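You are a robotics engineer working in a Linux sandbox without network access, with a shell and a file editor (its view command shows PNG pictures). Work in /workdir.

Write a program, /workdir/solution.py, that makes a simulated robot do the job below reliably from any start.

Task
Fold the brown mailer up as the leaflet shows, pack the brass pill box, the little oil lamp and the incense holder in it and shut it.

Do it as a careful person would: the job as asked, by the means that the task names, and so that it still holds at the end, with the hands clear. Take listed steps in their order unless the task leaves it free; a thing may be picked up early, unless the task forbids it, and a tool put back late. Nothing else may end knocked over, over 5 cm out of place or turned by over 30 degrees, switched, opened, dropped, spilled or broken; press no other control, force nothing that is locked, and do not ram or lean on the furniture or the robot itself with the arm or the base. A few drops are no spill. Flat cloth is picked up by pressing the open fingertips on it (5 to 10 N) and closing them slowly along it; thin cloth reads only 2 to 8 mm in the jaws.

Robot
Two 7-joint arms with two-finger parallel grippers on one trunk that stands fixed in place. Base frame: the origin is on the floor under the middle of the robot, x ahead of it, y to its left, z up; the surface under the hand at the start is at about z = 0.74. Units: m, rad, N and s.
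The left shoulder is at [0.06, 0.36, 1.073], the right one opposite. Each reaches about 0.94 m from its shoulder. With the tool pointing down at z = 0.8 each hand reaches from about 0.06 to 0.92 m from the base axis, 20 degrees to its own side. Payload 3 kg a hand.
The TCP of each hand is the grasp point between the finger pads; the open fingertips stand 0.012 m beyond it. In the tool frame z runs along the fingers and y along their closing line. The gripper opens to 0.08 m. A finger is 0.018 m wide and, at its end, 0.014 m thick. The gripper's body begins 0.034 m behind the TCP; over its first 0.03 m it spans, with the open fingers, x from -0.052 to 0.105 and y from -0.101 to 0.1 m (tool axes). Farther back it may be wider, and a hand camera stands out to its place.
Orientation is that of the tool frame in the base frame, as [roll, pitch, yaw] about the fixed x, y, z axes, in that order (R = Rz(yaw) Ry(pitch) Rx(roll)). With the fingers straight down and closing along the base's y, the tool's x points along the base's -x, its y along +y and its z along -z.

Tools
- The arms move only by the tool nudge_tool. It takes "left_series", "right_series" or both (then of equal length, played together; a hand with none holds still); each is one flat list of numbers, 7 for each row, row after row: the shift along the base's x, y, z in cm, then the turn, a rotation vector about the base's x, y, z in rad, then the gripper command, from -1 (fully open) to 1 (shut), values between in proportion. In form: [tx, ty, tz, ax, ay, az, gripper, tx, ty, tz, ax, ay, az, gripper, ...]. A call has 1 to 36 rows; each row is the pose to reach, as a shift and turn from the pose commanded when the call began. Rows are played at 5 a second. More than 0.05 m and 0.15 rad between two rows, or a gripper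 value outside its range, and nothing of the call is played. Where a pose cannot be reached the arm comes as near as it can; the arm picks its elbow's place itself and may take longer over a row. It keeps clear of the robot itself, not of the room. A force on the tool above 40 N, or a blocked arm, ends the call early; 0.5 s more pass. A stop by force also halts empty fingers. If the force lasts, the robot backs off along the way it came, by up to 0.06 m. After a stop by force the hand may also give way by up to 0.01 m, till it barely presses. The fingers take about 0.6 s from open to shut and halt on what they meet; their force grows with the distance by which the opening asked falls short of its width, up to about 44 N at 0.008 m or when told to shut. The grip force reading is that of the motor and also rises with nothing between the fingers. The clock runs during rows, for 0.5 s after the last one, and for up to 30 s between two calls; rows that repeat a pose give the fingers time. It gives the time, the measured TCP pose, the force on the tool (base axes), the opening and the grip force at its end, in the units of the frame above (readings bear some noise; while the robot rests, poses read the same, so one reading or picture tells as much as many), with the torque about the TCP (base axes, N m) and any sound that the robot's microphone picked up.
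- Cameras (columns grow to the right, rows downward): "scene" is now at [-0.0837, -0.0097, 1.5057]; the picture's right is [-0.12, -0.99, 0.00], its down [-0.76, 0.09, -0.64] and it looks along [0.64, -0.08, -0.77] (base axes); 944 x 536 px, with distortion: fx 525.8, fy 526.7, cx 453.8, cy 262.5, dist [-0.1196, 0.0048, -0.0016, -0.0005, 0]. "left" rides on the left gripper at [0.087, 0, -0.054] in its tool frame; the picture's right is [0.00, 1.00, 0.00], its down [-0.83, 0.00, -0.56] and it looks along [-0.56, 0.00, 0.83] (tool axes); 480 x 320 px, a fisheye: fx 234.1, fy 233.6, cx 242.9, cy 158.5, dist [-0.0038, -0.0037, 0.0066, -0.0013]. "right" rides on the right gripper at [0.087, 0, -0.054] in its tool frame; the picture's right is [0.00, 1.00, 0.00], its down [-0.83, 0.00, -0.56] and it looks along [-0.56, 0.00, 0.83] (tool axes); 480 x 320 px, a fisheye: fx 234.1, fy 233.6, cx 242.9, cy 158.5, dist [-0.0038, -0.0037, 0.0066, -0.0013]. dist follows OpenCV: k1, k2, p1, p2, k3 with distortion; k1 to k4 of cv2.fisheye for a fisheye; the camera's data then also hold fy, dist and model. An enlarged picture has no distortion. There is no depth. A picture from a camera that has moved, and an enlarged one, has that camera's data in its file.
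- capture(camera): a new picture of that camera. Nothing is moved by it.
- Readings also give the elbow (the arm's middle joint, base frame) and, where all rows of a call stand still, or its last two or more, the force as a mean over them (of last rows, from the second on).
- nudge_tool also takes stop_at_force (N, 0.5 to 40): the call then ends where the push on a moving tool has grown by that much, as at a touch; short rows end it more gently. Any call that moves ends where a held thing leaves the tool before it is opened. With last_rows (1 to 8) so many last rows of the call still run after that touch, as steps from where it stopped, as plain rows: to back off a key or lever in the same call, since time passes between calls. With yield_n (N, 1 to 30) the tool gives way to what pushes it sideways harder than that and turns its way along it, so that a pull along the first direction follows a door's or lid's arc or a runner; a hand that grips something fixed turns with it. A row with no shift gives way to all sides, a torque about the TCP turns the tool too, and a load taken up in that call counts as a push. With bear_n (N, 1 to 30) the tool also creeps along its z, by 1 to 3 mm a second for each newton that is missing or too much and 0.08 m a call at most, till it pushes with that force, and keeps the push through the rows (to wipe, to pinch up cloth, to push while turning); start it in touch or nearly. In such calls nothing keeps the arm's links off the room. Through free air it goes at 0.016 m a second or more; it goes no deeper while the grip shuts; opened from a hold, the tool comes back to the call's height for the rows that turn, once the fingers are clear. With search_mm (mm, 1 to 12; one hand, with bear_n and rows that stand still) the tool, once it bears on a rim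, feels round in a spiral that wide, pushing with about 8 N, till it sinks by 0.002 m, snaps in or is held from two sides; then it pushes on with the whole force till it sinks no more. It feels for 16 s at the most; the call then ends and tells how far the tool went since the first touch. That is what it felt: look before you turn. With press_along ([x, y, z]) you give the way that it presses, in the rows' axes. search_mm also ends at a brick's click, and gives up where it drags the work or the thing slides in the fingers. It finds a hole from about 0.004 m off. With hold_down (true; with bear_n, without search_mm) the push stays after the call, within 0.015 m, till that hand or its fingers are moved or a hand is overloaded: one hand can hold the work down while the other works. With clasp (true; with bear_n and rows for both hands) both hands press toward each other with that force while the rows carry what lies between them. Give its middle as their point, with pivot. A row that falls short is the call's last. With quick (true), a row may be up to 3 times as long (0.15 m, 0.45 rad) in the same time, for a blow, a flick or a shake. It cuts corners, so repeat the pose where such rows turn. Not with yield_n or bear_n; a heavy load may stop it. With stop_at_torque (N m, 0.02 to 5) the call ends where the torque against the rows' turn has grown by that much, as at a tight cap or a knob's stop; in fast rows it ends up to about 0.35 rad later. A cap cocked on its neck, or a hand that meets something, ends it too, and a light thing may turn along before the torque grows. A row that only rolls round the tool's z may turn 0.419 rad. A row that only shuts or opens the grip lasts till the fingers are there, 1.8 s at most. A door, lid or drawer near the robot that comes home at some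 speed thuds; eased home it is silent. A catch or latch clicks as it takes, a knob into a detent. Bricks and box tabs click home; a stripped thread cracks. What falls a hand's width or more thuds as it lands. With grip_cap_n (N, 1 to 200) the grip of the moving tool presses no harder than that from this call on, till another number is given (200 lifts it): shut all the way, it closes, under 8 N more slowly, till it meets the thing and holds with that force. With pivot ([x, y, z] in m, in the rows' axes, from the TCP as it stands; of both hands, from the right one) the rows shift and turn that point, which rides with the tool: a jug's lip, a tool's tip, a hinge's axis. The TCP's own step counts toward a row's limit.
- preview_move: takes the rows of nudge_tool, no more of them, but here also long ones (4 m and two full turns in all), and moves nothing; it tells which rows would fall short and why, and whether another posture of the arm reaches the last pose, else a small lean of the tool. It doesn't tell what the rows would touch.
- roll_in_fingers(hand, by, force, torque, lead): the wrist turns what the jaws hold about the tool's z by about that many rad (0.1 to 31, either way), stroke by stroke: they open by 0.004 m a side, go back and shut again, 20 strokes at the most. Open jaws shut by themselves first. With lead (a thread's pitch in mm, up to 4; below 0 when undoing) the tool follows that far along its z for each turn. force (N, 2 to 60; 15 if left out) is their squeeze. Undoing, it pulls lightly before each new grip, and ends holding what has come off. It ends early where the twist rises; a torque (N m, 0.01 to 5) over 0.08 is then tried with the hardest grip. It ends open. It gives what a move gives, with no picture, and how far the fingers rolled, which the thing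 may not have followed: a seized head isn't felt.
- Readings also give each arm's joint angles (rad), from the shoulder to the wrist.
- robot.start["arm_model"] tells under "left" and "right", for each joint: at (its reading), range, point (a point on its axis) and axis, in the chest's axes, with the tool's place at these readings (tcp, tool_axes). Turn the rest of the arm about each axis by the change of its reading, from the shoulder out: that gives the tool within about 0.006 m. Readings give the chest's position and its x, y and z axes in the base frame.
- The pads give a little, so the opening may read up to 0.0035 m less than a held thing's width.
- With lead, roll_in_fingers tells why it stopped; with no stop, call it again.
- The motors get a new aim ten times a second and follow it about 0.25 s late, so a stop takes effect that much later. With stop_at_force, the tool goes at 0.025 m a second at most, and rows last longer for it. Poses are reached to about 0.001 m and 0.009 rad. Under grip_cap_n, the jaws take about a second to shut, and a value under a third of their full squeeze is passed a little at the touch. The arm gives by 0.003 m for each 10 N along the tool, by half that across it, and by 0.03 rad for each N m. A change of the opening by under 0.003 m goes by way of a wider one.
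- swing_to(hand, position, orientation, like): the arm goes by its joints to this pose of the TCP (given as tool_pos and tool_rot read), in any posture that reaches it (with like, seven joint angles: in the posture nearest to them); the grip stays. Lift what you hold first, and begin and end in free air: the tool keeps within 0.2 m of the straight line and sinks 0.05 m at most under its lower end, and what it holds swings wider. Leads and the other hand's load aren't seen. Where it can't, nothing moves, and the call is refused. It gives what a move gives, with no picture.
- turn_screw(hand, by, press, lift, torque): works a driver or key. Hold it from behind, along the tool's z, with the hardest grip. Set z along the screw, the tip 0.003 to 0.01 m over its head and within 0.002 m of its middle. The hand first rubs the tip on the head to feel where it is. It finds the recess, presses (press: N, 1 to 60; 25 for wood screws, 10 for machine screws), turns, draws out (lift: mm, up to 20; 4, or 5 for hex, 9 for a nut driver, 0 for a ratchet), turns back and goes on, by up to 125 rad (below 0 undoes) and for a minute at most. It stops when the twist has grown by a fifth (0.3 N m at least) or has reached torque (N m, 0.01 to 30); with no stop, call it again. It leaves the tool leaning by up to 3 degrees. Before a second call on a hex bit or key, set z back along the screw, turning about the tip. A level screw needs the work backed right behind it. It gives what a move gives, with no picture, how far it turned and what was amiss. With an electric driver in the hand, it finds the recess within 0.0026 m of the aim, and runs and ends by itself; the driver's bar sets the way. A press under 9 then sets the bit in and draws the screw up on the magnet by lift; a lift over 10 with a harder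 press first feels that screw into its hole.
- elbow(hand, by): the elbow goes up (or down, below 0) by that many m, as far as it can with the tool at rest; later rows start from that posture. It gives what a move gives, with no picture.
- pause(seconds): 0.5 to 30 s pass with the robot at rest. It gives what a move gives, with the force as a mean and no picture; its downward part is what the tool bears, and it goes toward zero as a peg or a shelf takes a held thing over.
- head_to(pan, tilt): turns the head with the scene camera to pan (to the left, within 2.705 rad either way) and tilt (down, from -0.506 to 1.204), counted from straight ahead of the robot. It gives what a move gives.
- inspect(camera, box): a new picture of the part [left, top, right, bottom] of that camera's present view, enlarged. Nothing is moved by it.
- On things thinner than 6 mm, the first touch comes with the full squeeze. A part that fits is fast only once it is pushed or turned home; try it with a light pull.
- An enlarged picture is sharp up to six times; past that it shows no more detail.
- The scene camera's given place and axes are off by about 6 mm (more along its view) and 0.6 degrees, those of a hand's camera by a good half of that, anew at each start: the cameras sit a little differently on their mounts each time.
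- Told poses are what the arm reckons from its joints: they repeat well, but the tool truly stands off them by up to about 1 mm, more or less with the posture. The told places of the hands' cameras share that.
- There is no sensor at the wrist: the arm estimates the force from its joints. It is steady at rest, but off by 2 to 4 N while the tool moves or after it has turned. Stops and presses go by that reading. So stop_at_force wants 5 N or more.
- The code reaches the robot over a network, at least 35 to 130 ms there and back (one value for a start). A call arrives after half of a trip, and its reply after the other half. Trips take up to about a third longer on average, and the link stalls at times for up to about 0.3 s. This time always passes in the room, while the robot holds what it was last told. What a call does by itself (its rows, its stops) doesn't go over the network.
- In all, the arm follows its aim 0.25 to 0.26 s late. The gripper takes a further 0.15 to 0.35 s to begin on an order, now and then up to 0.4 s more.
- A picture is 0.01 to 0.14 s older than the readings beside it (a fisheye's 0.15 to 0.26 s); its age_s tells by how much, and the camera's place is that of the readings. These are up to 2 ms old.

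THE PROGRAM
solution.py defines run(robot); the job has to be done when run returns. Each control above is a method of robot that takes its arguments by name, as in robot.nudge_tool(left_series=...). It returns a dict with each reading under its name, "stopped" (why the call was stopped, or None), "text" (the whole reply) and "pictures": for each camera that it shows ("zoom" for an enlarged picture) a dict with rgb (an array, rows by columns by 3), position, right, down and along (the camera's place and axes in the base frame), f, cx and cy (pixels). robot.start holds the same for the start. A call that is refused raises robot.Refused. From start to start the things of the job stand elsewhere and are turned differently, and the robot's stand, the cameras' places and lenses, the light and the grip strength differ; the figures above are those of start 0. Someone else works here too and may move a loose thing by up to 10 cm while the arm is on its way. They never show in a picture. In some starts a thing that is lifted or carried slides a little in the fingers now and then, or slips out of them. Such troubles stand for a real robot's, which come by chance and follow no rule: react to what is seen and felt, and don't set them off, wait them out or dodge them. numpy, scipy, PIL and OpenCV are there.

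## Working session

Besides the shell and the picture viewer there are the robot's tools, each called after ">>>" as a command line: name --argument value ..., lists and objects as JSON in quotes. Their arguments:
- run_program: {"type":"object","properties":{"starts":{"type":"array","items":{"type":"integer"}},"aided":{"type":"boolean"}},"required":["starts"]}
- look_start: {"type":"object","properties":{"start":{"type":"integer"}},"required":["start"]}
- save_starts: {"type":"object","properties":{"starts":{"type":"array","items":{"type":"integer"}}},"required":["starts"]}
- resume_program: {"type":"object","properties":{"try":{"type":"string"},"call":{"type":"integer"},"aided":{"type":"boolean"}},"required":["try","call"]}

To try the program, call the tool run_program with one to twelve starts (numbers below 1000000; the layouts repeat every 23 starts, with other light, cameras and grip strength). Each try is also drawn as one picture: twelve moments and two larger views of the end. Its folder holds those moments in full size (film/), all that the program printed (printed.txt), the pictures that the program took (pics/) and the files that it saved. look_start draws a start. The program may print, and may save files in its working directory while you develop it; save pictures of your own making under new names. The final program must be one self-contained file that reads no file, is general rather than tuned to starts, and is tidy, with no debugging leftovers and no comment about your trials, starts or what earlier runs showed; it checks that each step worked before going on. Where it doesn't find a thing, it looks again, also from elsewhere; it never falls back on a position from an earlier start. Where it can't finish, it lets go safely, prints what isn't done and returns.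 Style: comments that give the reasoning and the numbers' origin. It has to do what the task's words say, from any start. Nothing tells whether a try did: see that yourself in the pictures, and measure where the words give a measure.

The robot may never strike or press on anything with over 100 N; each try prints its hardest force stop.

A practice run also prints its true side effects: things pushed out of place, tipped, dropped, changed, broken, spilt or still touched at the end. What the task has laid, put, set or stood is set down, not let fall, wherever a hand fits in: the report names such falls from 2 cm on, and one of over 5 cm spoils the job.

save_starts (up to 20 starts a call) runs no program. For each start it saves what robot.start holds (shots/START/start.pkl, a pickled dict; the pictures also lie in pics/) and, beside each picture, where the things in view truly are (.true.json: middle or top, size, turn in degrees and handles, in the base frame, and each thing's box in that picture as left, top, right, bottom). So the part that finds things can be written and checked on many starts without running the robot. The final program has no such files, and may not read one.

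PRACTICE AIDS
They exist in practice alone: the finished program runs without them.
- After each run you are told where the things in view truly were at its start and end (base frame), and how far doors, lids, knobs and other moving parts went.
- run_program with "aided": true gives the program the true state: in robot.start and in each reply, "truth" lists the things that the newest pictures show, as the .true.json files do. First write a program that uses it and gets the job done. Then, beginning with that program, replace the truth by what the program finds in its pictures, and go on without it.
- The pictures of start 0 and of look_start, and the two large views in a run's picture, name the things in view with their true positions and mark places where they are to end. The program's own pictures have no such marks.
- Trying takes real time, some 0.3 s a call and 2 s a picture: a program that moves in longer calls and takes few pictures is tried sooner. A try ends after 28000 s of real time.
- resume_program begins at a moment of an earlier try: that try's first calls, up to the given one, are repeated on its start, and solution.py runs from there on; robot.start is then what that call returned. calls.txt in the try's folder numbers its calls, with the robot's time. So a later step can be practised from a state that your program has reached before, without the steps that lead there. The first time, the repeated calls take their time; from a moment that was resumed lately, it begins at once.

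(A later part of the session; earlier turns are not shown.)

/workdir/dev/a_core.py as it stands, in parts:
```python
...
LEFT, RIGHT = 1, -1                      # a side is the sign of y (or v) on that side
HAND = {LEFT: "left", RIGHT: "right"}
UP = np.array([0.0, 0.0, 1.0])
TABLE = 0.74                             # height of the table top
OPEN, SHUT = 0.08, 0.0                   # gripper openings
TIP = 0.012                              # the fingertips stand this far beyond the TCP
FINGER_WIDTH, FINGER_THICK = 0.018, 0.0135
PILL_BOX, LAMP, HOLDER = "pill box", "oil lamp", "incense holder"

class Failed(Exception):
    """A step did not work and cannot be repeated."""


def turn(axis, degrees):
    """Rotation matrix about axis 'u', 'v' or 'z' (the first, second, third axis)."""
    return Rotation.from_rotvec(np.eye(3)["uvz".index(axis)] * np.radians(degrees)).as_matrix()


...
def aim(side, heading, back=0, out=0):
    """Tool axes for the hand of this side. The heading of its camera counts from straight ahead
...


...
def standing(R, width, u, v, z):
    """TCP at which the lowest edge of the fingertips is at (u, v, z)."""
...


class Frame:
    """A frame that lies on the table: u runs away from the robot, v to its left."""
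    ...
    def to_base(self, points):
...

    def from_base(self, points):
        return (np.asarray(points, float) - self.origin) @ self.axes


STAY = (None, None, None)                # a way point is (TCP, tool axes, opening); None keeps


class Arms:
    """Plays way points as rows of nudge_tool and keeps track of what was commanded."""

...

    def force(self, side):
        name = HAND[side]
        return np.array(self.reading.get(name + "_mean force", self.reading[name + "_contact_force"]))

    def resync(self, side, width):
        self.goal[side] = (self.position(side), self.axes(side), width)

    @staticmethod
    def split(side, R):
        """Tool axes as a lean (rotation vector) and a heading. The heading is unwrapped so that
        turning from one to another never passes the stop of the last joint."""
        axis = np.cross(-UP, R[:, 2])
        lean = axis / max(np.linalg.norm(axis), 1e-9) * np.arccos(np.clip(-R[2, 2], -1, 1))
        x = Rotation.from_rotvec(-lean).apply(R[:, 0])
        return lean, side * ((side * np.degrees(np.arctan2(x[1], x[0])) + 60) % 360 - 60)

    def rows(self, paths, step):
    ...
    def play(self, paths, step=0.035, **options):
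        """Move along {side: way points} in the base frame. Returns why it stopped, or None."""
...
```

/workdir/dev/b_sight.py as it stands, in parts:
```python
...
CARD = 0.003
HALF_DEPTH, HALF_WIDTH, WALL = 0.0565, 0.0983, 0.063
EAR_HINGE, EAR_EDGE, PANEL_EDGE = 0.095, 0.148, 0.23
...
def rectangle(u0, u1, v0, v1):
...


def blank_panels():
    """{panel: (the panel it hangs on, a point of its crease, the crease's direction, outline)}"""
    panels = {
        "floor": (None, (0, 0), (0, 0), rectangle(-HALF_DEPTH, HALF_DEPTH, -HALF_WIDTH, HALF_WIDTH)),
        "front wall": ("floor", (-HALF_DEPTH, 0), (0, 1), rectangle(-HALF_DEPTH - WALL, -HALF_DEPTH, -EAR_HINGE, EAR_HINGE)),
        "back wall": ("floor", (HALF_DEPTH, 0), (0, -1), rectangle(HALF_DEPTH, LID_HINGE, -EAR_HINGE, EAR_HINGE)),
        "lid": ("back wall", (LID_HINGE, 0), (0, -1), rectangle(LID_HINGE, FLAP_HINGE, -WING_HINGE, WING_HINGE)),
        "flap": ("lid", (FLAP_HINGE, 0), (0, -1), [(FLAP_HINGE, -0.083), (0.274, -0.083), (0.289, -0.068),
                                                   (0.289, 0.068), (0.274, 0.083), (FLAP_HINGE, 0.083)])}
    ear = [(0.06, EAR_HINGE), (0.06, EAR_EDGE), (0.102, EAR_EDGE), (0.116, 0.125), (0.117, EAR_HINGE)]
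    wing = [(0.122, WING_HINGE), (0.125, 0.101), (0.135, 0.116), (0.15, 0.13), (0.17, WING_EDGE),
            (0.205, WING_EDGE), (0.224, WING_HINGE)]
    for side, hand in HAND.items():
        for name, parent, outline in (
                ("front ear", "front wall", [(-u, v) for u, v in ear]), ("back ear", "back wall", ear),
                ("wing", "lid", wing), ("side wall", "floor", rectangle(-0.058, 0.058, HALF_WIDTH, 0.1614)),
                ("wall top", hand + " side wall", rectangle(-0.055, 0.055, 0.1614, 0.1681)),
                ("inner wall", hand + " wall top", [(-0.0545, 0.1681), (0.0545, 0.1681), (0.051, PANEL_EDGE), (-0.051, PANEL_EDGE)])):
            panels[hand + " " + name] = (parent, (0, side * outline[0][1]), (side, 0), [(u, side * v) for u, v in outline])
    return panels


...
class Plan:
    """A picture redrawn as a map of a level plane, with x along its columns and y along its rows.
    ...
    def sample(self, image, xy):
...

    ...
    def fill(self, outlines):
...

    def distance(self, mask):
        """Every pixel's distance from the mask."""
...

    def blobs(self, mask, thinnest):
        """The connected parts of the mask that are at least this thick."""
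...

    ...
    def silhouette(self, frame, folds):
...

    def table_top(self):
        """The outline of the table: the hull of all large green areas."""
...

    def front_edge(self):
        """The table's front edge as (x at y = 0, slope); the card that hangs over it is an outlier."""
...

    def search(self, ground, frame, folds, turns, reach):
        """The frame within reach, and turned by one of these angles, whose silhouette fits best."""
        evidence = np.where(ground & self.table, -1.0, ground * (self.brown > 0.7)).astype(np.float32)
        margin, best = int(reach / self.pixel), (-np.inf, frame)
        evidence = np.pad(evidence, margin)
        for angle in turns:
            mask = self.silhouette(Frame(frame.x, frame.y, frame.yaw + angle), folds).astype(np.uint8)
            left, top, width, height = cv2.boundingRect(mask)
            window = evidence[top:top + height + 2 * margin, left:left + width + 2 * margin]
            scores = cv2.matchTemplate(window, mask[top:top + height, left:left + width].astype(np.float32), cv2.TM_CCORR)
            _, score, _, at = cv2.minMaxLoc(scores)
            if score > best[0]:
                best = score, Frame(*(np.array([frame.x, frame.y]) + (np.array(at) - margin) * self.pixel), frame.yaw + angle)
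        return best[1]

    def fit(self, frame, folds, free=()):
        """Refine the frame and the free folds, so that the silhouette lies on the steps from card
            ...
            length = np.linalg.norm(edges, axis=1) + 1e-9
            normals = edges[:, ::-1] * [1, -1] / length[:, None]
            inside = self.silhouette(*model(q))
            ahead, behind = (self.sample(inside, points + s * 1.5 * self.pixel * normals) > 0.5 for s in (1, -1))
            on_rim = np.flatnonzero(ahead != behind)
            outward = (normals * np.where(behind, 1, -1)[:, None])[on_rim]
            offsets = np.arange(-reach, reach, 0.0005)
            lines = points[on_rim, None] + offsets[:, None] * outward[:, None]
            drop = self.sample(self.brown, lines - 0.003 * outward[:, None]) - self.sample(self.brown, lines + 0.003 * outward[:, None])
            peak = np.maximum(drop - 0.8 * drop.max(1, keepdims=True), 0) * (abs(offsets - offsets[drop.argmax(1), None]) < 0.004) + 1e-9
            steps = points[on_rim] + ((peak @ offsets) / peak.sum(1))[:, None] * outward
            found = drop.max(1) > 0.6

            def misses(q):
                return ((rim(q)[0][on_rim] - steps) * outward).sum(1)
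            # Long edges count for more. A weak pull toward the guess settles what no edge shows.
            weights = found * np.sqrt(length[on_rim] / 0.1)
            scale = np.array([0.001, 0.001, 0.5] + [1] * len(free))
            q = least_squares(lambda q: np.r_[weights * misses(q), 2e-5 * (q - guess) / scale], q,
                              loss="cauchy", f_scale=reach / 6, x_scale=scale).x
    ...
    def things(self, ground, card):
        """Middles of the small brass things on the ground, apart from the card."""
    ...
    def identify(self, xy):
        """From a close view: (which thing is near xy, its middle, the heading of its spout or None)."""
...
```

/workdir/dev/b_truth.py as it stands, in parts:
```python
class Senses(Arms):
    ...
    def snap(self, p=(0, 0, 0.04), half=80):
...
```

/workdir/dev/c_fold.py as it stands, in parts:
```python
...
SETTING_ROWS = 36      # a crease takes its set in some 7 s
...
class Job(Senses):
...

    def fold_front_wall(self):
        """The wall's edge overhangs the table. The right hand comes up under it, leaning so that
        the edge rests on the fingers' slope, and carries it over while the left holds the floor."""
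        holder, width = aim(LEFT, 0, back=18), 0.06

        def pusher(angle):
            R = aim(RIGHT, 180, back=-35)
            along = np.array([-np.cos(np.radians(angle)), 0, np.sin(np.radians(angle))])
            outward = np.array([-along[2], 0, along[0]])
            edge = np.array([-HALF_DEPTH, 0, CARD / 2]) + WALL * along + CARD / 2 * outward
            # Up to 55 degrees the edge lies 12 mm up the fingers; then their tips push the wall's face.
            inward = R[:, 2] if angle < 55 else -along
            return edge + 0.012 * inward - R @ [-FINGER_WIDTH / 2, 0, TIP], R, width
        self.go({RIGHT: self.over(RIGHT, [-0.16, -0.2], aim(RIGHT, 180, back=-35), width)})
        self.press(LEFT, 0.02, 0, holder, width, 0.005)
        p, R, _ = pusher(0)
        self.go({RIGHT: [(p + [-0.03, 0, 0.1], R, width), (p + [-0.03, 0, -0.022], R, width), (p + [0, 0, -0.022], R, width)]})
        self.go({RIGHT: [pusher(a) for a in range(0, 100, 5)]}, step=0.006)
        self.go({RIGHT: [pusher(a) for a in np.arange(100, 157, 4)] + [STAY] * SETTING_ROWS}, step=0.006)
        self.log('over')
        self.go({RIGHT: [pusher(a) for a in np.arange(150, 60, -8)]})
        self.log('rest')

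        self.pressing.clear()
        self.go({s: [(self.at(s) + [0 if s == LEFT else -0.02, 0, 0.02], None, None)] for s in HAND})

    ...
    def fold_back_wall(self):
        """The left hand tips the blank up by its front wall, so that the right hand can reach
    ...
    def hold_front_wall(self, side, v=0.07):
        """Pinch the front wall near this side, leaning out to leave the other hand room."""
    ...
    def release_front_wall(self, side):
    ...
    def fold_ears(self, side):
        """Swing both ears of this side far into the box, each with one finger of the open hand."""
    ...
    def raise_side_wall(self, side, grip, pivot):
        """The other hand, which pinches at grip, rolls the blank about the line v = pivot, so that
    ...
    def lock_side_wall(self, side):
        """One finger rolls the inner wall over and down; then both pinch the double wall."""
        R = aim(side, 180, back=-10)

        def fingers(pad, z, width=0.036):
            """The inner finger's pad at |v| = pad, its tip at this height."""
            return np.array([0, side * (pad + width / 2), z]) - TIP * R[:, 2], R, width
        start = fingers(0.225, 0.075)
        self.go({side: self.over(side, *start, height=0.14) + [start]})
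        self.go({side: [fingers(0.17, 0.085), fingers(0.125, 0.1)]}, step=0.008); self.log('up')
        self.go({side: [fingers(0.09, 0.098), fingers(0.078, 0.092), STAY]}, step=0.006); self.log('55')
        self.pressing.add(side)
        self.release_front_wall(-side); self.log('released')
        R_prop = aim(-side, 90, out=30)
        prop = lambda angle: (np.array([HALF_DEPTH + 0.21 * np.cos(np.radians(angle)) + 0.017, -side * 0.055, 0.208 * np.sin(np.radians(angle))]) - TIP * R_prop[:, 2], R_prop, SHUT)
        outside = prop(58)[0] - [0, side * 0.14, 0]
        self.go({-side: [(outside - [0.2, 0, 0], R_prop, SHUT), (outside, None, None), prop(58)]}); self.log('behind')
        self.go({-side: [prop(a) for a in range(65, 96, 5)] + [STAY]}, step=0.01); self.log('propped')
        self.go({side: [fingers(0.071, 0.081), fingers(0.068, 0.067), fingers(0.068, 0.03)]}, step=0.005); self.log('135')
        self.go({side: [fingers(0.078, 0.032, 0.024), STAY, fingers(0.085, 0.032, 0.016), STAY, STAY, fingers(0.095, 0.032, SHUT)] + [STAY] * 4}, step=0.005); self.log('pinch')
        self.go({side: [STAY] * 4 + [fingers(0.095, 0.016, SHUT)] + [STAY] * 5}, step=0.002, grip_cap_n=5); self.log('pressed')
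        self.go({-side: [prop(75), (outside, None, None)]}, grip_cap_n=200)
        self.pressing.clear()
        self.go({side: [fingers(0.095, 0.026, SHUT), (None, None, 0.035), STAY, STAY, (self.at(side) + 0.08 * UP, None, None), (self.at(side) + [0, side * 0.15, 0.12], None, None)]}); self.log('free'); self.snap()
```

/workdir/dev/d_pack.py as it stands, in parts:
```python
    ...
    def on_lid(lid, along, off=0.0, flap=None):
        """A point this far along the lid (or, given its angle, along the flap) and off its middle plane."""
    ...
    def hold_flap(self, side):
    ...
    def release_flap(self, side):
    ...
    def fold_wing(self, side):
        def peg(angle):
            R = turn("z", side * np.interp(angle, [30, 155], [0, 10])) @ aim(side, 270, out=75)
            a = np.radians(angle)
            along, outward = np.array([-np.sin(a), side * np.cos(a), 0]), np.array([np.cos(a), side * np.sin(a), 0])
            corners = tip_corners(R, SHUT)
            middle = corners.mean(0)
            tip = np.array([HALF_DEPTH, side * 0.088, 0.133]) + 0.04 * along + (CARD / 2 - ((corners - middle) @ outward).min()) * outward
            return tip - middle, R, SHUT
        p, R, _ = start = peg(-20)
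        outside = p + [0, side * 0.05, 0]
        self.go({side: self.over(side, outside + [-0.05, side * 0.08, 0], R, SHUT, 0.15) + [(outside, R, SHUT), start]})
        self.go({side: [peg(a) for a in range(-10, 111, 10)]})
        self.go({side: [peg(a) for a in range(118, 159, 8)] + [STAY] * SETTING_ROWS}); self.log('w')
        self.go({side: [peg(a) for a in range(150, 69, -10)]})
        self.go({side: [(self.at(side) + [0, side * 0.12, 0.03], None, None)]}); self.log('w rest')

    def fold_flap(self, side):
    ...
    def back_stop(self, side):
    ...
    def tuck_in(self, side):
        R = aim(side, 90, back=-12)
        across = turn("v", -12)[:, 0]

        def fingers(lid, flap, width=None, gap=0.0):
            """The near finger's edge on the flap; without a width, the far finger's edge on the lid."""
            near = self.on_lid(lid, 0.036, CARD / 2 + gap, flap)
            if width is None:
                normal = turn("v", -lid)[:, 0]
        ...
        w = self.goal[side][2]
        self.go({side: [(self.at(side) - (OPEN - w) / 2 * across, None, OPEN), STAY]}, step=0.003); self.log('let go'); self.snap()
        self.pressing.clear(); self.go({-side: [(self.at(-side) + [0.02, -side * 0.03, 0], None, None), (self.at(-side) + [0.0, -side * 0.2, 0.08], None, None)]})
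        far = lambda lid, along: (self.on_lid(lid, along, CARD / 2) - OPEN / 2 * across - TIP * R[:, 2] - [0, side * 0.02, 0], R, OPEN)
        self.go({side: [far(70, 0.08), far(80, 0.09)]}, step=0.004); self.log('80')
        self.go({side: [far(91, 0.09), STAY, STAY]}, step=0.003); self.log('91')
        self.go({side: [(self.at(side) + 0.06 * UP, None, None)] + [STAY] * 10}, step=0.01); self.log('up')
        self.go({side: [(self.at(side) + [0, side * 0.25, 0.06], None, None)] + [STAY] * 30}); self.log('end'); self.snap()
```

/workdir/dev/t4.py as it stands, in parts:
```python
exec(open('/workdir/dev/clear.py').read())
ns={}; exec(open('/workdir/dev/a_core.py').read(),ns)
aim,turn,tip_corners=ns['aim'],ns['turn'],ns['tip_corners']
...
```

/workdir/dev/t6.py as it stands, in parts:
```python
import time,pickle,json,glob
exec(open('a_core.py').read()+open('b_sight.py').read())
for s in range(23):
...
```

View /workdir/pics/m.png

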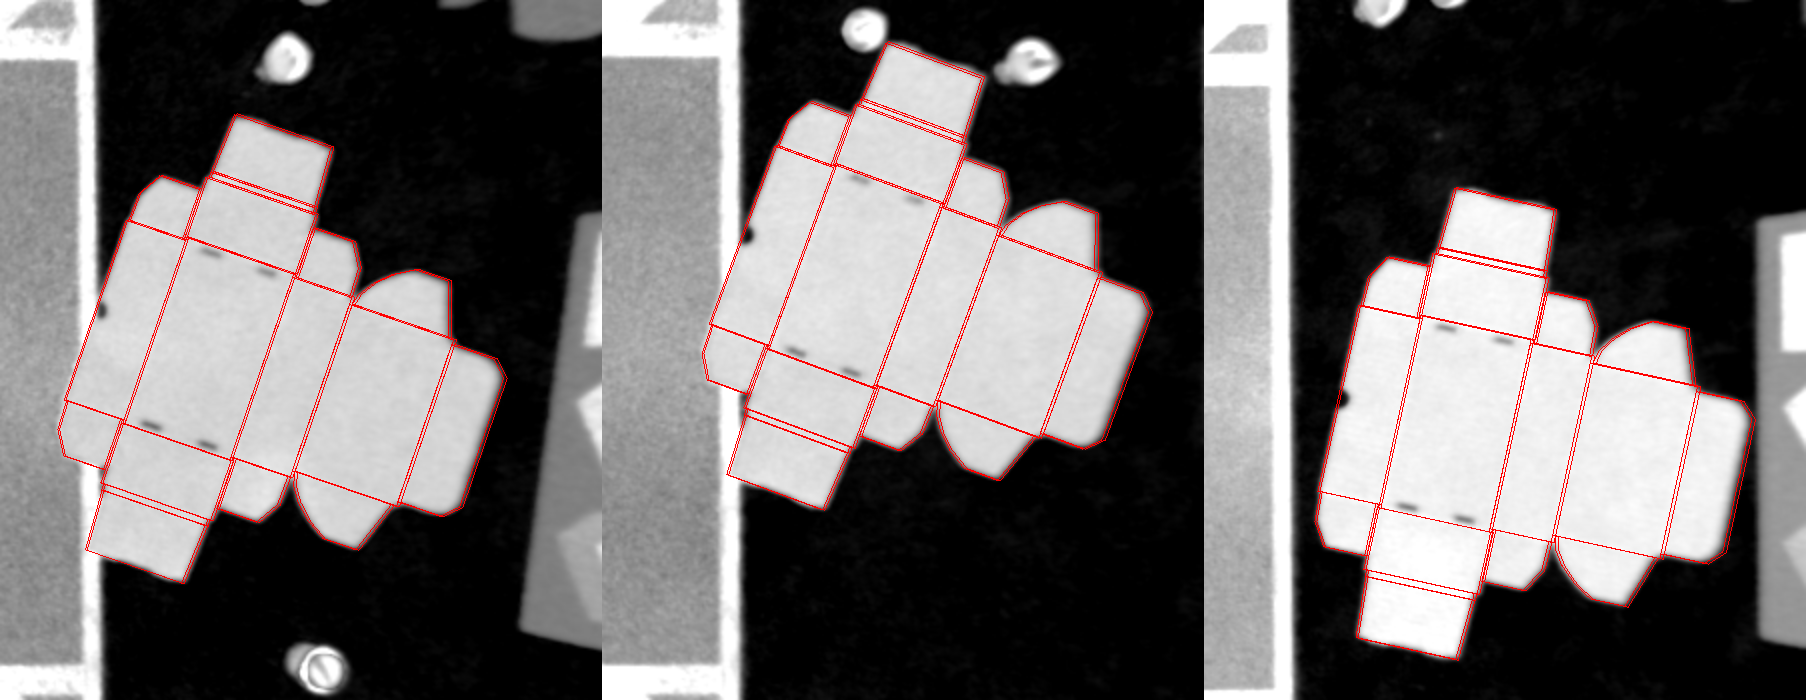

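```bash
cd /workdir/dev; python - <<'E'
s=open('b_sight.py').read()
s=s.replace("(0.274, -0.083), (0.289, -0.068)","(0.273, -0.083), (0.287, -0.068)").replace("(0.289, 0.068), (0.274, 0.083)","(0.287, 0.068), (0.273, 0.083)")
s=s.replace("lines - 0.003 * outward","lines - 0.004 * outward").replace("lines + 0.003 * outward","lines + 0.004 * outward").replace("drop.max(1) > 0.6","drop.max(1) > 0.45")
s=s.replace('''    def search(self, ground, frame, folds, turns, reach):
        """The frame within reach, and turned by one of these angles, whose silhouette fits best."""
        evidence = np.where(ground & self.table, -1.0, ground * (self.brown > 0.7)).astype(np.float32)
        margin, best = int(reach / self.pixel), (-np.inf, frame)
        evidence = np.pad(evidence, margin)
''','''    def evidence(self, ground):
        """On the ground 1 for card and -1 for bare table; 0 for all else."""
        return (ground * np.where(self.table, -1, self.brown > 0.7)).astype(np.float32)

    def search(self, ground, frame, folds, turns, reach):
        """The frame within reach, and turned by one of these angles, whose silhouette fits best."""
        margin, best = int(reach / self.pixel), (-np.inf, frame)
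        evidence = np.pad(self.evidence(ground), margin)
''')
open('b_sight.py','w').write(s)
E
cat > c_job.py <<'E'


CLEAR = 0.13           # height of a hand that passes over the walls
OVERHANG = 0.025       # the front wall is lifted by the part of it that juts over the table's edge
SETTING = [STAY] * 36  # a crease takes its set in some 7 s; it then keeps three fifths of its fold


class Bench(Arms):
    """Knows where the mailer is and how it is folded; moves the hands in its frame."""

    def __init__(self, robot):
        super().__init__(robot)
        self.box, self.folds = Frame(0.6, 0, 0), {}
        self.camera_error = Frame()      # shift and turn that make the scene camera agree with the arms
        self.plan = self.ground = self.table_top = None

    def go(self, paths, **options):
        """Move along {side: way points} in the mailer's frame."""
        box = self.box
        why = self.play({side: [(None if p is None else box.to_base(p), None if R is None else box.axes @ R, w)
                                for p, R, w in path] for side, path in paths.items()}, **options)
        if why:
            raise Stopped(why)

    def at(self, side):
        """Commanded TCP in the mailer's frame."""
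        return self.box.from_base(self.goal[side][0])

    def over(self, side, p, R, width, height=CLEAR):
        """Way points that lift a hand, take it over p and turn it there."""
        here = self.at(side)
        return [(np.array([*here[:2], max(here[2], height)]), None, None), (np.array([*p[:2], height]), R, width)]

    def stand_back(self, *sides):
        """Take the hands out of the scene camera's view of the table."""
        self.pressing -= set(sides)
        self.go({side: self.over(side, self.box.from_base([0.42, side * 0.52, 0]), self.box.axes.T @ aim(side, 180), OPEN, 0.2)
                 for side in sides}, step=0.045)

    def view_scene(self):
        picture = dict(self.robot.capture(camera="scene")["pictures"]["scene"])
        picture["position"] = self.camera_error.to_base(picture["position"] - TABLE * UP)
        for axis in ("right", "down", "along"):
            picture[axis] = self.camera_error.axes @ picture[axis]
        self.plan = Plan(picture, (0.2, -0.85), (1.25, 0.85), 0.002)
        self.table_top = self.plan.table_top()
        self.ground = self.plan.fill([self.table_top])

    def view_hand(self, side, centre, reach, pixel, height=0.0):
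        picture = self.robot.capture(camera=HAND[side])["pictures"][HAND[side]]
        return Plan(picture, centre[:2] - reach, centre[:2] + reach, pixel, height)

    def look(self, *free):
        """Find the mailer anew in the scene picture, and measure the folds of the panels named."""
        self.stand_back(LEFT, RIGHT)
        for pan in (0.0, 0.3, -0.3):
            if not np.allclose(self.reading["head pan, tilt"], (pan, 0.86), atol=0.01):
                self.reading = self.robot.head_to(pan=pan, tilt=0.86)
            self.view_scene()
            plan, evidence = self.plan, self.plan.evidence(self.ground)
            for search in (False, True):
                box = plan.search(self.ground, self.box, self.folds, range(-60, 61, 4), 0.35) if search else self.box
                folds = dict(self.folds)
                for name in free:
                    # Where the silhouette can't tell angles apart, the expected one stands.
                    folds[name] = max([folds.get(name, 0), *range(0, 121, 6)], key=lambda angle: (
                        evidence[plan.silhouette(box, {**folds, name: angle})].sum() - 0.3 * abs(angle - self.folds.get(name, 0))))
                box, folds, share = plan.fit(box, folds, free)
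                self.seen(box, folds, free, share)
                if share > 0.55:
                    self.box, self.folds = box, folds
                    return
        raise Failed("the mailer is not to be seen in the shape that it should have")

    def calibrate(self, known):
        """The mailer, just seen, is known to lie at this frame: correct the scene camera by that."""
        error = self.camera_error
        self.camera_error = Frame(*known.to_base(self.box.from_base(error.origin))[:2], error.yaw + known.yaw - self.box.yaw)
        self.box = known
        self.view_scene()

    def press(self, side, u, v, R, width, depth):
        """Hold the card down with the fingertips; the arm's give turns depth into some 3 N per mm."""
        p = standing(R, width, u, v, CARD)
        self.go({side: self.over(side, p, R, width) + [(p + 0.004 * UP, R, width), STAY]})
        self.go({side: [(p - depth * UP, R, width), STAY]}, step=0.002)
        self.pressing.add(side)

    def let_go(self, side):
        self.pressing.discard(side)
        self.go({side: [(self.at(side) + 0.02 * UP, None, None)]}, step=0.01)
E
cat > d_things.py <<'E'


# thing: (its width, height of the fingertips on it, lean of the hand, its place (u, v) in the box).
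# The hand's body rests on the side walls when the fingertips are 0.02 m up, so the things are
# held high; only the holder has no flanks but those of its base. The places leave the flap and
# the wings free, and the lean keeps the back of the hand off the upright lid.
THINGS = {HOLDER: (0.040, 0.004, 0, (-0.018, 0.0)),
          LAMP: (0.042, 0.013, 14, (0.012, -0.036)),
          PILL_BOX: (0.045, 0.012, 14, (0.012, 0.036))}


class Handling(Bench):
    """Finds, moves and packs the brass things."""

    def loose_things(self):
        """Where things lie on the table in the last scene picture."""
        plan = self.plan
        return plan.things(plan.distance(~self.ground) > 0.008, plan.silhouette(self.box, self.folds))

    def examine(self, side, xy):
        """Look at the thing near xy with the hand camera: (which it is, its middle, its spout's
        heading), or None. Two views with the wrist turned show the camera's own error, as that
        turns with the wrist; and they differ by more if the thing has just been moved."""
        for _ in range(4):
            views, turns = [], [turn("z", side * angle)[:2, :2] for angle in (30, -30)]
            for angle in (30, -30):
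                self.go({side: self.over(side, self.box.from_base([*xy, 0]), self.box.axes.T @ aim(side, 180 + angle), OPEN) + [STAY] * 2})
                plan = self.view_hand(side, xy, 0.14, 0.001, 0.015)
                ground = plan.distance(~plan.fill([self.table_top])) > 0.005
                near = plan.things(ground, plan.distance(plan.silhouette(self.box, self.folds)) < 0.008)
                view = near and plan.identify(min(near, key=lambda p: np.linalg.norm(p - xy)))
                if not view:
                    return None
                views.append(view)
                if np.linalg.norm(view[1] - xy) > 0.03:
                    break
            else:
                error = np.linalg.solve(turns[0] - turns[1], views[0][1] - views[1][1])
                self.examined(views, error, view[1] - turns[1] @ error)
                if views[0][0] == view[0] and np.linalg.norm(error) < 0.012:
                    return view[0], view[1] - turns[1] @ error, view[2]
            xy = view[1]
        return None

    def pick_up(self, side, thing, xy, spout):
        """Grip the examined thing and lift it a little. Returns the turn of the wrist."""
        width, height, lean, _ = THINGS[thing]
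        if spout is not None:
            heading = (spout - self.box.yaw + 90) % 180 - 90      # the jaws take the rim beside the spout
        else:
            others = [p for p in self.loose_things() if np.linalg.norm(p - xy) > 0.035] + [xy + 1]

            def room(angle):
                jaw = 0.042 * turn("z", self.box.yaw + angle)[:2, 1]
                return min(0.05, *(np.linalg.norm(xy + s * jaw - p) for s in (1, -1) for p in others))
            heading = max((0, 30, -30, 60, -60, 90), key=room)
        R, opening = turn("z", heading) @ aim(side, 180, back=-lean), width + 0.025
        p = self.box.from_base([*xy, TABLE + height]) - TIP * R[:, 2]
        self.go({side: [(p + 0.07 * UP, R, opening), (p + 0.028 * UP, R, opening), STAY]})
        self.go({side: [(p, R, opening)]}, step=0.007, stop_at_force=10)
        self.go({side: [STAY, (p, R, SHUT)] + [STAY] * 6}, grip_cap_n=25)
        self.log('gripped ' + thing)
        if abs(self.width(side) - width) > 0.006:
            raise Stopped("the fingers missed the " + thing)
        self.go({side: [(p + 0.008 * UP, R, SHUT), STAY]}, step=0.004)

    def carry(self, side, thing, places, **options):
        """Take the held thing through these (u, v, height of its foot); turn the wrist straight
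        on the way if told."""
        _, height, lean, _ = THINGS[thing]
        R = aim(side, 180, back=-lean)
        self.go({side: [(np.array([u, v, z + height]) - TIP * R[:, 2], R, SHUT) for u, v, z in places]}, **options)

    def release(self, side, opening, lift):
        self.go({side: [STAY, (None, None, opening)] + [STAY] * 3}, grip_cap_n=200)
        self.go({side: [(self.at(side) + lift * UP, None, None)]}, step=0.02)

    def headroom(self, xy, to):
        """Things are carried just over the table, unless the way leads over another one."""
        way = np.linspace(xy, to, 30)
        crossed = any(np.linalg.norm(way - p, axis=1).min() < 0.085 for p in self.loose_things() if np.linalg.norm(p - xy) > 0.035)
        return 0.03 if crossed else 0.008

    def work_area(self, target):
        """Where no thing may lie: on the blank's way to the target, and where hands pass low."""
        plan, box = self.plan, self.box
        u, v, _ = np.moveaxis(target.from_base(np.dstack([plan.grid, np.zeros(plan.grid.shape[:2])])), -1, 0)
        swept = plan.fill([box.to_base([(*p, 0) for p in rectangle(-0.09, 0.09, -0.185, 0.185)])[:, :2]])
        for t in np.linspace(0, 1, 8):
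            swept |= plan.silhouette(box.toward(target, t), self.folds)
        return (plan.distance(swept) < 0.055) | (abs(v) < np.where(u < 0.06, 0.385, 0.31))

    def parking_place(self, xy, area):
        """The free place nearest to xy, well off the table's edges, the leaflet and other things."""
        plan = self.plan
        card = plan.distance(plan.silhouette(self.box, self.folds)) < 0.02
        large = [blob for blob in plan.blobs(~plan.table & ~card & self.ground, 0.07)] + [np.zeros_like(card)]
        free = ((plan.distance(area) > 0.02) & (plan.distance(~self.ground) > 0.06) & (plan.grid[..., 0] < 0.78)
                & (plan.distance(np.any(large, axis=0)) > 0.12) & (plan.grid[..., 1] * xy[1] > 0))
        for p in self.loose_things():
            if np.linalg.norm(p - xy) > 0.035:
                free &= np.linalg.norm(plan.grid - p, axis=-1) > 0.1
        if not free.any():
            raise Failed("there is no free place to put a thing aside")
        return plan.grid[free][np.linalg.norm(plan.grid[free] - xy, axis=1).argmin()]

    def handle(self, xy, destination):
        """Pick up the thing near xy and hand it to destination(side, thing, its place). If it is
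        gone or slips, the hand withdraws; the next look shows where it is."""
        side = LEFT if xy[1] > 0 else RIGHT
        try:
            found = self.examine(side, xy)
            if found:
                destination(side, *found)
        except Stopped as why:
            print("trying again:", why)
            self.release(side, self.width(side) + 0.007, 0.06)

    def make_room(self, target):
        """Put aside the things that lie where the folding needs room."""
        def put_aside(side, thing, xy, spout):
            place = self.parking_place(xy, area)
            height = self.headroom(xy, place)
            here, there = (self.box.from_base([*p, 0])[:2] for p in (xy, place))
            self.pick_up(side, thing, xy, spout)
            self.go({side: [(self.at(side) + (height - 0.008) * UP, None, None)]})
            self.carry(side, thing, [(*there, height)], step=0.025)
            self.carry(side, thing, [(*there, 0.001)], step=0.006)
            self.release(side, THINGS[thing][0] + 0.025, 0.05)
        for _ in range(10):
            area = self.work_area(target)
            in_the_way = [p for p in self.loose_things() if self.plan.sample(area, p[None])[0] > 0.5]
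            if not in_the_way:
                return
            self.handle(max(in_the_way, key=lambda p: abs(p[1])), put_aside)
            self.look()
        raise Failed("a thing is still in the way")

    def pack(self):
        """The holder goes in first, since the fingers that bring the others pass over its base."""
        packed, known = set(), []

        def put_in(side, thing, xy, spout):
            known.append((thing, xy))
            if thing != HOLDER and HOLDER not in packed:
                return
            _, grip, lean, (u, v) = THINGS[thing]
            beside = (-0.01, side * 0.29)
            height = self.headroom(xy, self.box.to_base([*beside, 0])[:2])
            self.pick_up(side, thing, xy, spout)
            self.go({side: [(self.at(side) + (height - 0.008) * UP, None, None)]})
            self.carry(side, thing, [(*beside, height), (-0.01, side * 0.22, 0.02), (-0.01, side * 0.17, 0.04),
                                     (-0.01, side * 0.15, 0.08), (-0.01, v, 0.08), (u, v, 0.05)], step=0.025)
            self.carry(side, thing, [(u, v, 0.021 + 0.00037 * lean - grip)], step=0.008); self.log('down')
            self.release(side, self.width(side) + 0.007, 0.07)
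            packed.add(thing)
            self.go({side: [(np.array([-0.02, side * 0.28, CLEAR]), None, None)]})
        for _ in range(12):
            loose = self.loose_things()
            if not loose:
                return
            waiting = [p for p in loose if HOLDER in packed or not any(t != HOLDER and np.linalg.norm(p - xy) < 0.03 for t, xy in known)]
            self.handle(min(waiting or loose, key=lambda p: p[1]), put_in)
            self.look()
        raise Failed("not all things are packed")
E
python - <<'E'
s=open('/workdir/dev/a_core.py').read()
s=s.replace('''class Failed(Exception):
    """A step did not work and cannot be repeated."""
''','''class Failed(Exception):
    """A step did not work and cannot be repeated."""


class Stopped(Failed):
    """A move ended early or missed what it was after."""
''')
s=s.replace('''        return (np.asarray(points, float) - self.origin) @ self.axes
''','''        return (np.asarray(points, float) - self.origin) @ self.axes

    def toward(self, other, share):
        return Frame(*(a + share * (b - a) for a, b in ((self.x, other.x), (self.y, other.y), (self.yaw, other.yaw))))

    def near(self, other, distance, degrees):
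        return np.linalg.norm(self.origin - other.origin) < distance and abs(self.yaw - other.yaw) < degrees
''')
open('/workdir/dev/a_core.py','w').write(s)

f=open('/workdir/dev/c_fold.py').read(); p=open('/workdir/dev/d_pack.py').read()
body=f[f.index('    def fold_front_wall'):]+'\n'+p[p.index('    @staticmethod\n    def on_lid'):]
body=body.replace('+ [STAY] * SETTING_ROWS','+ SETTING').replace('; self.snap()','')
head='''

class Job(Handling):
    """The steps of the leaflet."""

    def work_place(self):
        """Where the blank is folded: before the robot, square to the table's edge and jutting over it."""
        x, slope = self.plan.front_edge()
        return Frame(x + HALF_DEPTH + WALL - OVERHANG, 0, -np.degrees(slope))

    def slide_to(self, target):
        """Slide the flat blank to the target frame. A shut hand in each of two opposite corners
        between an ear and a side panel holds it in every direction without any friction."""
        axes = {side: aim(side, 180) for side in HAND}

        def corner(side, gap, z):
            sign = -1 if side == front else 1
            return np.array([sign * (HALF_DEPTH + FINGER_WIDTH / 2 + gap),
                             side * (EAR_EDGE + FINGER_THICK + gap - 0.001), TIP + z])
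        front = RIGHT if self.box.yaw > 0 else LEFT     # this front corner is well on the table
        for _ in range(3):
            self.go({s: self.over(s, corner(s, 0.018, 0), axes[s], SHUT) + [STAY] * 2 for s in HAND})
            plan, expected = self.view_hand(front, self.box.to_base([0.08, 0, 0]), 0.36, 0.002), self.box
            self.box, _, share = plan.fit(plan.search(plan.fill([self.table_top]), self.box, {}, range(-20, 21, 4), 0.12), {})
            self.seen(self.box, {}, (), share)
            if self.box.near(expected, 0.03, 4):
                break
        self.go({s: [(corner(s, 0.018, 0.05), axes[s], None), (corner(s, 0.018, 0.005), None, None), STAY] for s in HAND})
        self.go({s: [(corner(s, 0.018, 0.0003), None, None), STAY, (corner(s, 0, 0.0003), None, None)]
                 for s in HAND}, step=0.005)
        start = self.box
        frames = [start.toward(target, t) for t in np.linspace(0.1, 1, 10)]
        self.go({s: [(start.from_base(frame.to_base(corner(s, 0, 0.0003))), turn("z", frame.yaw - start.yaw) @ axes[s], None)
                     for frame in frames] + [STAY] for s in HAND}, step=0.01)
        self.box = target
        self.go({s: [(corner(s, 0.005, 0.002), None, None), (corner(s, 0.005, 0.03), None, None)] for s in HAND}, step=0.01)

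    def line_up(self):
        """The hands place the blank more exactly than the scene camera sees, so the camera is
        corrected by it, till the blank is seen where it was put and where it belongs."""
        for _ in range(5):
            self.make_room(self.work_place())
            target = self.work_place()
            self.slide_to(target)
            self.look()
            agreed = self.box.near(target, 0.003, 0.7)
            if self.box.near(target, 0.035, 3):
                self.calibrate(target)
            if agreed and self.box.near(self.work_place(), 0.004, 1.5):
                return self.make_room(target)
        raise Failed("the blank does not lie at the table's edge")

'''
body=body.replace("far = lambda lid, along: (self.on_lid(lid, along, CARD / 2) - OPEN / 2 * across - TIP * R[:, 2] - [0, side * 0.02, 0], R, OPEN)","far = lambda lid: (self.on_lid(lid, 0.051, CARD / 2) - OPEN / 2 * across - TIP * R[:, 2] - [0, side * 0.04, 0], R, OPEN)")
body=body.replace("[far(70, 0.08), far(80, 0.09)]","[far(a) for a in range(68, 85, 4)]").replace("far(91, 0.09)","far(88), far(93)")
body=body.replace("        self.pressing.clear(); self.go({-side: [(self.at(-side) + [0.02, -side * 0.03, 0], None, None), (self.at(-side) + [0.0, -side * 0.2, 0.08], None, None)]})\n","")
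body=body.replace("        self.go({side: [(self.at(side) + [0, side * 0.25, 0.06], None, None)] + [STAY] * 30}); self.log('end')\n","        self.pressing.clear()\n        self.go({-side: [(self.at(-side) + [0.02, -side * 0.03, 0], None, None), (self.at(-side) + [0.0, -side * 0.2, 0.08], None, None)]})\n")
body=body.replace("fingers(0.095, 0.016, SHUT)","fingers(0.095, 0.0145, SHUT)")
open('/workdir/dev/e_fold.py','w').write(head+body)
E
cat > y_dev.py <<'E'


class Dev(Job):
    truth = {}; fresh = []; quiet = ()

    def note(self):
        T = self.reading.get('truth') or []
        self.fresh = [t['name'].replace('brown mailer ', '') for t in T]
        for n, t in zip(self.fresh, T): self.truth[n] = t

    def log(self, tag):
        self.note(); np.set_printoptions(precision=0, suppress=True, linewidth=200)
        f = lambda v: ','.join('%d' % round(x) for x in v)
        arms = ' '.join('%s F%s w%.0f' % (HAND[s][0], f(self.force(s) @ self.box.axes), self.width(s) * 1000) for s in HAND)
        line = [tag, '|', arms]
        if 'brown mailer' in self.truth:
            m = self.truth['brown mailer']
            ab = lambda n: ''.join(w[0] for w in n.split()) if n != 'lid' else n
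            last = self.__dict__.setdefault('last', {})
            now = {n: self.truth[n]['now'] for n in sorted(self.fresh) if 'now' in self.truth[n] and abs(self.truth[n]['now'] - last.get(n, 0)) > 1.5}
            last.update(now)
            line += ['| box', f(self.box.from_base(m['centre'])[:2] * 1000), 'y%d' % round(m['yaw'] + 90 - self.box.yaw), 't%.0f' % m['tilt'] if m['tilt'] else '', *('%s=%.0f' % (ab(n), a) for n, a in now.items())]
        print(*line, *[l for l in self.reading.get('text', '').split('\n') if 'heard' in l], '#%d' % self.robot.n)

    def seen(self, box, folds, free, share):
        self.note(); m = self.truth.get('brown mailer')
        err = 'err %.1f,%.1f,%.1f' % ((box.x - m['centre'][0]) * 1e3, (box.y - m['centre'][1]) * 1e3, box.yaw - m['yaw'] - 90) if m else ''
        print('seen %.3f,%.3f,%.1f' % (box.x, box.y, box.yaw), 'share %.2f' % share, err, *('%s=%.0f' % (n, folds[n]) for n in free), '#%d' % self.robot.n)

    def examined(self, views, error, xy):
        self.note(); t = [t for n, t in self.truth.items() if views[0][0] in n]
        print('exam', views[0][0], views[1][0] == views[0][0], xy.round(3).tolist(), 'cam', (error * 1e3).round(1).tolist(), 'err', t and ((xy - t[0]['centre'][:2]) * 1e3).round(1).tolist())


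class Counted:
    def __init__(self, robot, n=0):
        self.r, self.n, self.start, self.Refused = robot, n, robot.start, robot.Refused

    def __getattr__(self, name):
        def call(**kw):
            self.n += 1
            return getattr(self.r, name)(**kw)
        return call
E
cat > z_run.py <<'E'


def run(robot):
    j = Dev(Counted(robot))
    j.look(); j.line_up()
    j.fold_front_wall(); j.folds["front wall"] = 87; j.folds["left front ear"] = j.folds["right front ear"] = -13; j.look()
    j.fold_back_wall(); j.folds["back wall"] = 75; j.look("back wall")
    j.hold_front_wall(RIGHT); j.fold_ears(LEFT); j.release_front_wall(RIGHT)
    grip = j.hold_front_wall(LEFT); j.fold_ears(RIGHT); j.raise_side_wall(RIGHT, grip, PANEL_EDGE); j.lock_side_wall(RIGHT)
    j.folds.update({"front wall": 90, "back wall": 90, "left front ear": 82, "left back ear": 75, **{"right " + n: 90 for n in ("front ear", "back ear", "side wall", "wall top", "inner wall")}})
    j.look("back wall")
    grip = j.hold_front_wall(RIGHT, 0.05); j.raise_side_wall(LEFT, grip, -0.1); j.lock_side_wall(LEFT)
    j.folds.update({"left " + n: 90 for n in ("front ear", "back ear", "side wall", "wall top", "inner wall")})
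    j.look("lid"); j.pack()
    j.hold_flap(RIGHT); j.fold_wing(LEFT); j.release_flap(RIGHT)
    j.hold_flap(LEFT); j.fold_wing(RIGHT); j.release_flap(LEFT)
    j.fold_flap(LEFT); j.folds.update({"left wing": 93, "right wing": 93, "flap": 52}); j.look("flap")
    j.back_stop(RIGHT); j.tuck_in(LEFT); j.folds.update({"lid": 90, "flap": 90}); j.look("lid"); j.log('end')
E
cat > mk.sh <<'E'
#!/bin/bash
cd /workdir/dev; cat a_core.py b_sight.py c_job.py d_things.py e_fold.py y_dev.py ${1:-z_run.py} > /workdir/solution.py; python -m pyflakes /workdir/solution.py 2>/dev/null; python -m py_compile /workdir/solution.py
E
mkdir -p old; mv b_truth.py c_fold.py d_pack.py z_pack.py old/; ./mk.sh; python t6.py | head -8
```

```text
0 d [ 1.8 -3.6] -0.1 share 0.78 edge 0.398 0.6deg [10, 2, 4] 1.2 0.1
1 d [-2.2 11.9] 0.4 share 0.89 edge 0.401 0.1deg [2, 10, 5] 0.9 0.2
2 d [-10.5 -10.2] 0.7 share 0.91 edge 0.402 -0.3deg [3, 6, 4] 0.9 0.1
3 d [-10.   -3.1] 0.3 share 0.76 edge 0.449 0.0deg [4, 2, 2] 0.7 0.1
4 d [-11.9 -10.4] -0.6 share 0.97 edge 0.401 0.5deg [7, 3, 3] 0.7 0.1
5 d [-3.2 -8.8] 0.4 share 0.90 edge 0.449 -0.4deg [3, 9, 4] 0.7 0.1
6 d [ -0.9 -10. ] -0.3 share 0.97 edge 0.399 -0.2deg [5, 3] 0.8 0.2
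7 d [-5.3  0.5] 0.9 share 0.90 edge 0.349 -1.0deg [13, 6, 6] 0.8 0.1
```

>>> run_program --starts '[17]' --aided true

```text
start 17: the program crashed; ended at 112 s after 63 calls; force stops 1, the hardest at 40 N; side effects: none; picture: runs/043_start17/film.png
truly, at the start (base frame, m): brown mailer middle [0.445, 0.047, 0.741], turned -77.0 degrees; brass pill box middle [0.493, 0.33, 0.751], turned -109.0 degrees; brown mailer inside top [0.448, 0.048, 0.743], turned -77.0 degrees; little oil lamp middle [0.636, -0.243, 0.75], turned 165.0 degrees; incense holder middle [0.405, -0.184, 0.751], turned 43.0 degrees; brown mailer right inner wall middle [0.49, -0.147, 0.741], turned to 0.0 degrees (shut 90.0, open 0.0); brown mailer right wall top middle [0.482, -0.113, 0.741], turned to 0.0 degrees (shut 90.0, open 0.0); brown mailer right outer wall middle [0.474, -0.079, 0.741], turned to -0.0 degrees (shut 90.0, open 0.0); brown mailer left back ear middle [0.501, 0.184, 0.741], turned to 0.0 degrees (shut 90.0, open 0.0); brown mailer left wall top middle [0.407, 0.208, 0.741], turned to 0.0 degrees (shut 90.0, open 0.0); brown mailer left outer wall middle [0.415, 0.174, 0.741], turned to -0.0 degrees (shut 90.0, open 0.0); brown mailer right back ear middle [0.556, -0.05, 0.741], turned to 0.0 degrees (shut 90.0, open 0.0); brown mailer left inner wall middle [0.399, 0.241, 0.741], turned to 0.0 degrees (shut 90.0, open 0.0); brown mailer right front ear middle [0.388, -0.09, 0.741], turned to -0.0 degrees (shut 90.0, open 0.0); brown mailer left lid wing middle [0.589, 0.194, 0.741], turned to 0.0 degrees (shut 90.0, open 0.0); brown mailer back wall middle [0.53, 0.067, 0.741], turned to -0.0 degrees (shut 90.0, open 0.0)
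truly, at the end (base frame, m): brown mailer middle [0.445, 0.047, 0.741], turned -77.0 degrees; brass pill box middle [0.512, 0.331, 0.751], turned -109.0 degrees; brown mailer inside top [0.448, 0.048, 0.743], turned -77.0 degrees; incense holder middle [0.519, -0.327, 0.751], turned 43.0 degrees; brown mailer left back ear middle [0.501, 0.184, 0.741], turned to 0.0 degrees (shut 90.0, open 0.0); brown mailer right front ear middle [0.388, -0.09, 0.741], turned to -0.0 degrees (shut 90.0, open 0.0); brown mailer left wall top middle [0.407, 0.208, 0.741], turned to 0.0 degrees (shut 90.0, open 0.0); brown mailer left inner wall middle [0.399, 0.241, 0.741], turned to 0.0 degrees (shut 90.0, open 0.0); brown mailer right wall top middle [0.482, -0.113, 0.741], turned to 0.0 degrees (shut 90.0, open 0.0); brown mailer right inner wall middle [0.49, -0.147, 0.741], turned to 0.0 degrees (shut 90.0, open 0.0); brown mailer left outer wall middle [0.415, 0.174, 0.741], turned to -0.0 degrees (shut 90.0, open 0.0); brown mailer right outer wall middle [0.474, -0.079, 0.741], turned to -0.0 degrees (shut 90.0, open 0.0); brown mailer left lid wing middle [0.589, 0.194, 0.741], turned to 0.0 degrees (shut 90.0, open 0.0); brown mailer left front ear middle [0.333, 0.144, 0.741], turned to -0.0 degrees (shut 90.0, open 0.0); brown mailer back wall middle [0.53, 0.067, 0.741], turned to -0.0 degrees (shut 90.0, open 0.0); brown mailer front wall middle [0.359, 0.027, 0.741], turned to 0.0 degrees (shut 90.0, open 0.0)
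truly, parts that move: brown mailer right inner wall turns from 90 (shut) to 0 (open) degrees: 0 at the start, 0 to 0 on the way, 0 at the end; brown mailer right wall top turns from 90 (shut) to 0 (open) degrees: 0 at the start, 0 to 0 on the way, 0 at the end; brown mailer right outer wall turns from 90 (shut) to 0 (open) degrees: -0 at the start, -0 to -0 on the way, -0 at the end; brown mailer left back ear turns from 90 (shut) to 0 (open) degrees: 0 at the start, 0 to 0 on the way, 0 at the end; brown mailer left wall top turns from 90 (shut) to 0 (open) degrees: 0 at the start, 0 to 0 on the way, 0 at the end; brown mailer left outer wall turns from 90 (shut) to 0 (open) degrees: -0 at the start, -0 to -0 on the way, -0 at the end; brown mailer right back ear turns from 90 (shut) to 0 (open) degrees: 0 at the start, 0 to 0 on the way, 0 at the end; brown mailer left inner wall turns from 90 (shut) to 0 (open) degrees: 0 at the start, 0 to 0 on the way, 0 at the end
seen 0.617,-0.010,10.0 share 0.06 err 171.7,-57.2,-3.0 #3
seen 0.438,0.037,13.7 share 0.77 err -7.2,-10.0,0.7 #3
exam pill box True [0.493, 0.329] cam [-1.3, -2.1] err [0.2, -1.3]
gripped pill box | l F1,1,1 w44 r F-1,2,-3 w80 | box 9,8 y-1  #10
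seen 0.438,0.037,13.7 share 0.78 err -7.1,-9.9,0.7 #18
exam oil lamp True [0.628, -0.236] cam [8.1, -5.6] err [-8.1, 7.0]
gripped oil lamp | l F0,1,0 w78 r F1,0,0 w0 | box 9,8 y-1  #25
trying again: the fingers missed the oil lamp
seen 0.438,0.037,13.7 share 0.76 err -7.3,-10.0,0.7 #29
exam oil lamp True [0.657, -0.279] cam [-3.2, -1.3] err [-1.2, 2.5]
gripped oil lamp | l F1,1,0 w78 r F-1,0,-2 w41 | box 9,8 y-1  #36
seen 0.438,0.037,13.7 share 0.77 err -7.0,-9.9,0.7 #44
exam incense holder True [0.405, -0.184] cam [-1.9, -1.7] err [-0.3, 0.2]
gripped incense holder | l F0,1,-1 w78 r F1,-2,-1 w39 | box 9,8 y-1  #51
seen 0.438,0.037,13.7 share 0.77 err -7.2,-10.0,0.7 #59
seen 0.442,0.045,13.3 share 0.28 err -2.8,-2.0,0.3 #61
Traceback (most recent call last):
  File "solution.py", line 976, in run
    j.look(); j.line_up()
              ~~~~~~~~~^^
  File "solution.py", line 679, in line_up
    self.slide_to(target)
    ~~~~~~~~~~~~~^^^^^^^^
  File "solution.py", line 664, in slide_to
    self.go({s: [(corner(s, 0.018, 0.0003), None, None), STAY, (corner(s, 0, 0.0003), None, None)]
    ~~~~~~~^^^^^^^^^^^^^^^^^^^^^^^^^^^^^^^^^^^^^^^^^^^^^^^^^^^^^^^^^^^^^^^^^^^^^^^^^^^^^^^^^^^^^^^
  File "solution.py", line 402, in go
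    raise Stopped(why)
<run_path>.Stopped: stopped in row 5 (right hand): the force on the tool passed its limit at 40 N (the readings are from after the stop); the commanded pose is now the measured one
```

```bash
cd /workdir; ls runs/043_start17/pics | grep png | tr '\n' ' '; tail -4 runs/043_start17/calls.txt; python dev/mont.py 043 4 460 _right _left
```

```text
000_left.png 000_right.png 000_scene.png 003_scene.png 005_left.png 008_left.png 021_scene.png 023_right.png 026_right.png 035_scene.png 037_right.png 040_right.png 054_scene.png 056_right.png 059_right.png 073_scene.png 075_right.png 60 108.1 s nudge_tool
61 108.2 s capture
62 110.1 s nudge_tool
63 111.5 s nudge_tool
11
```

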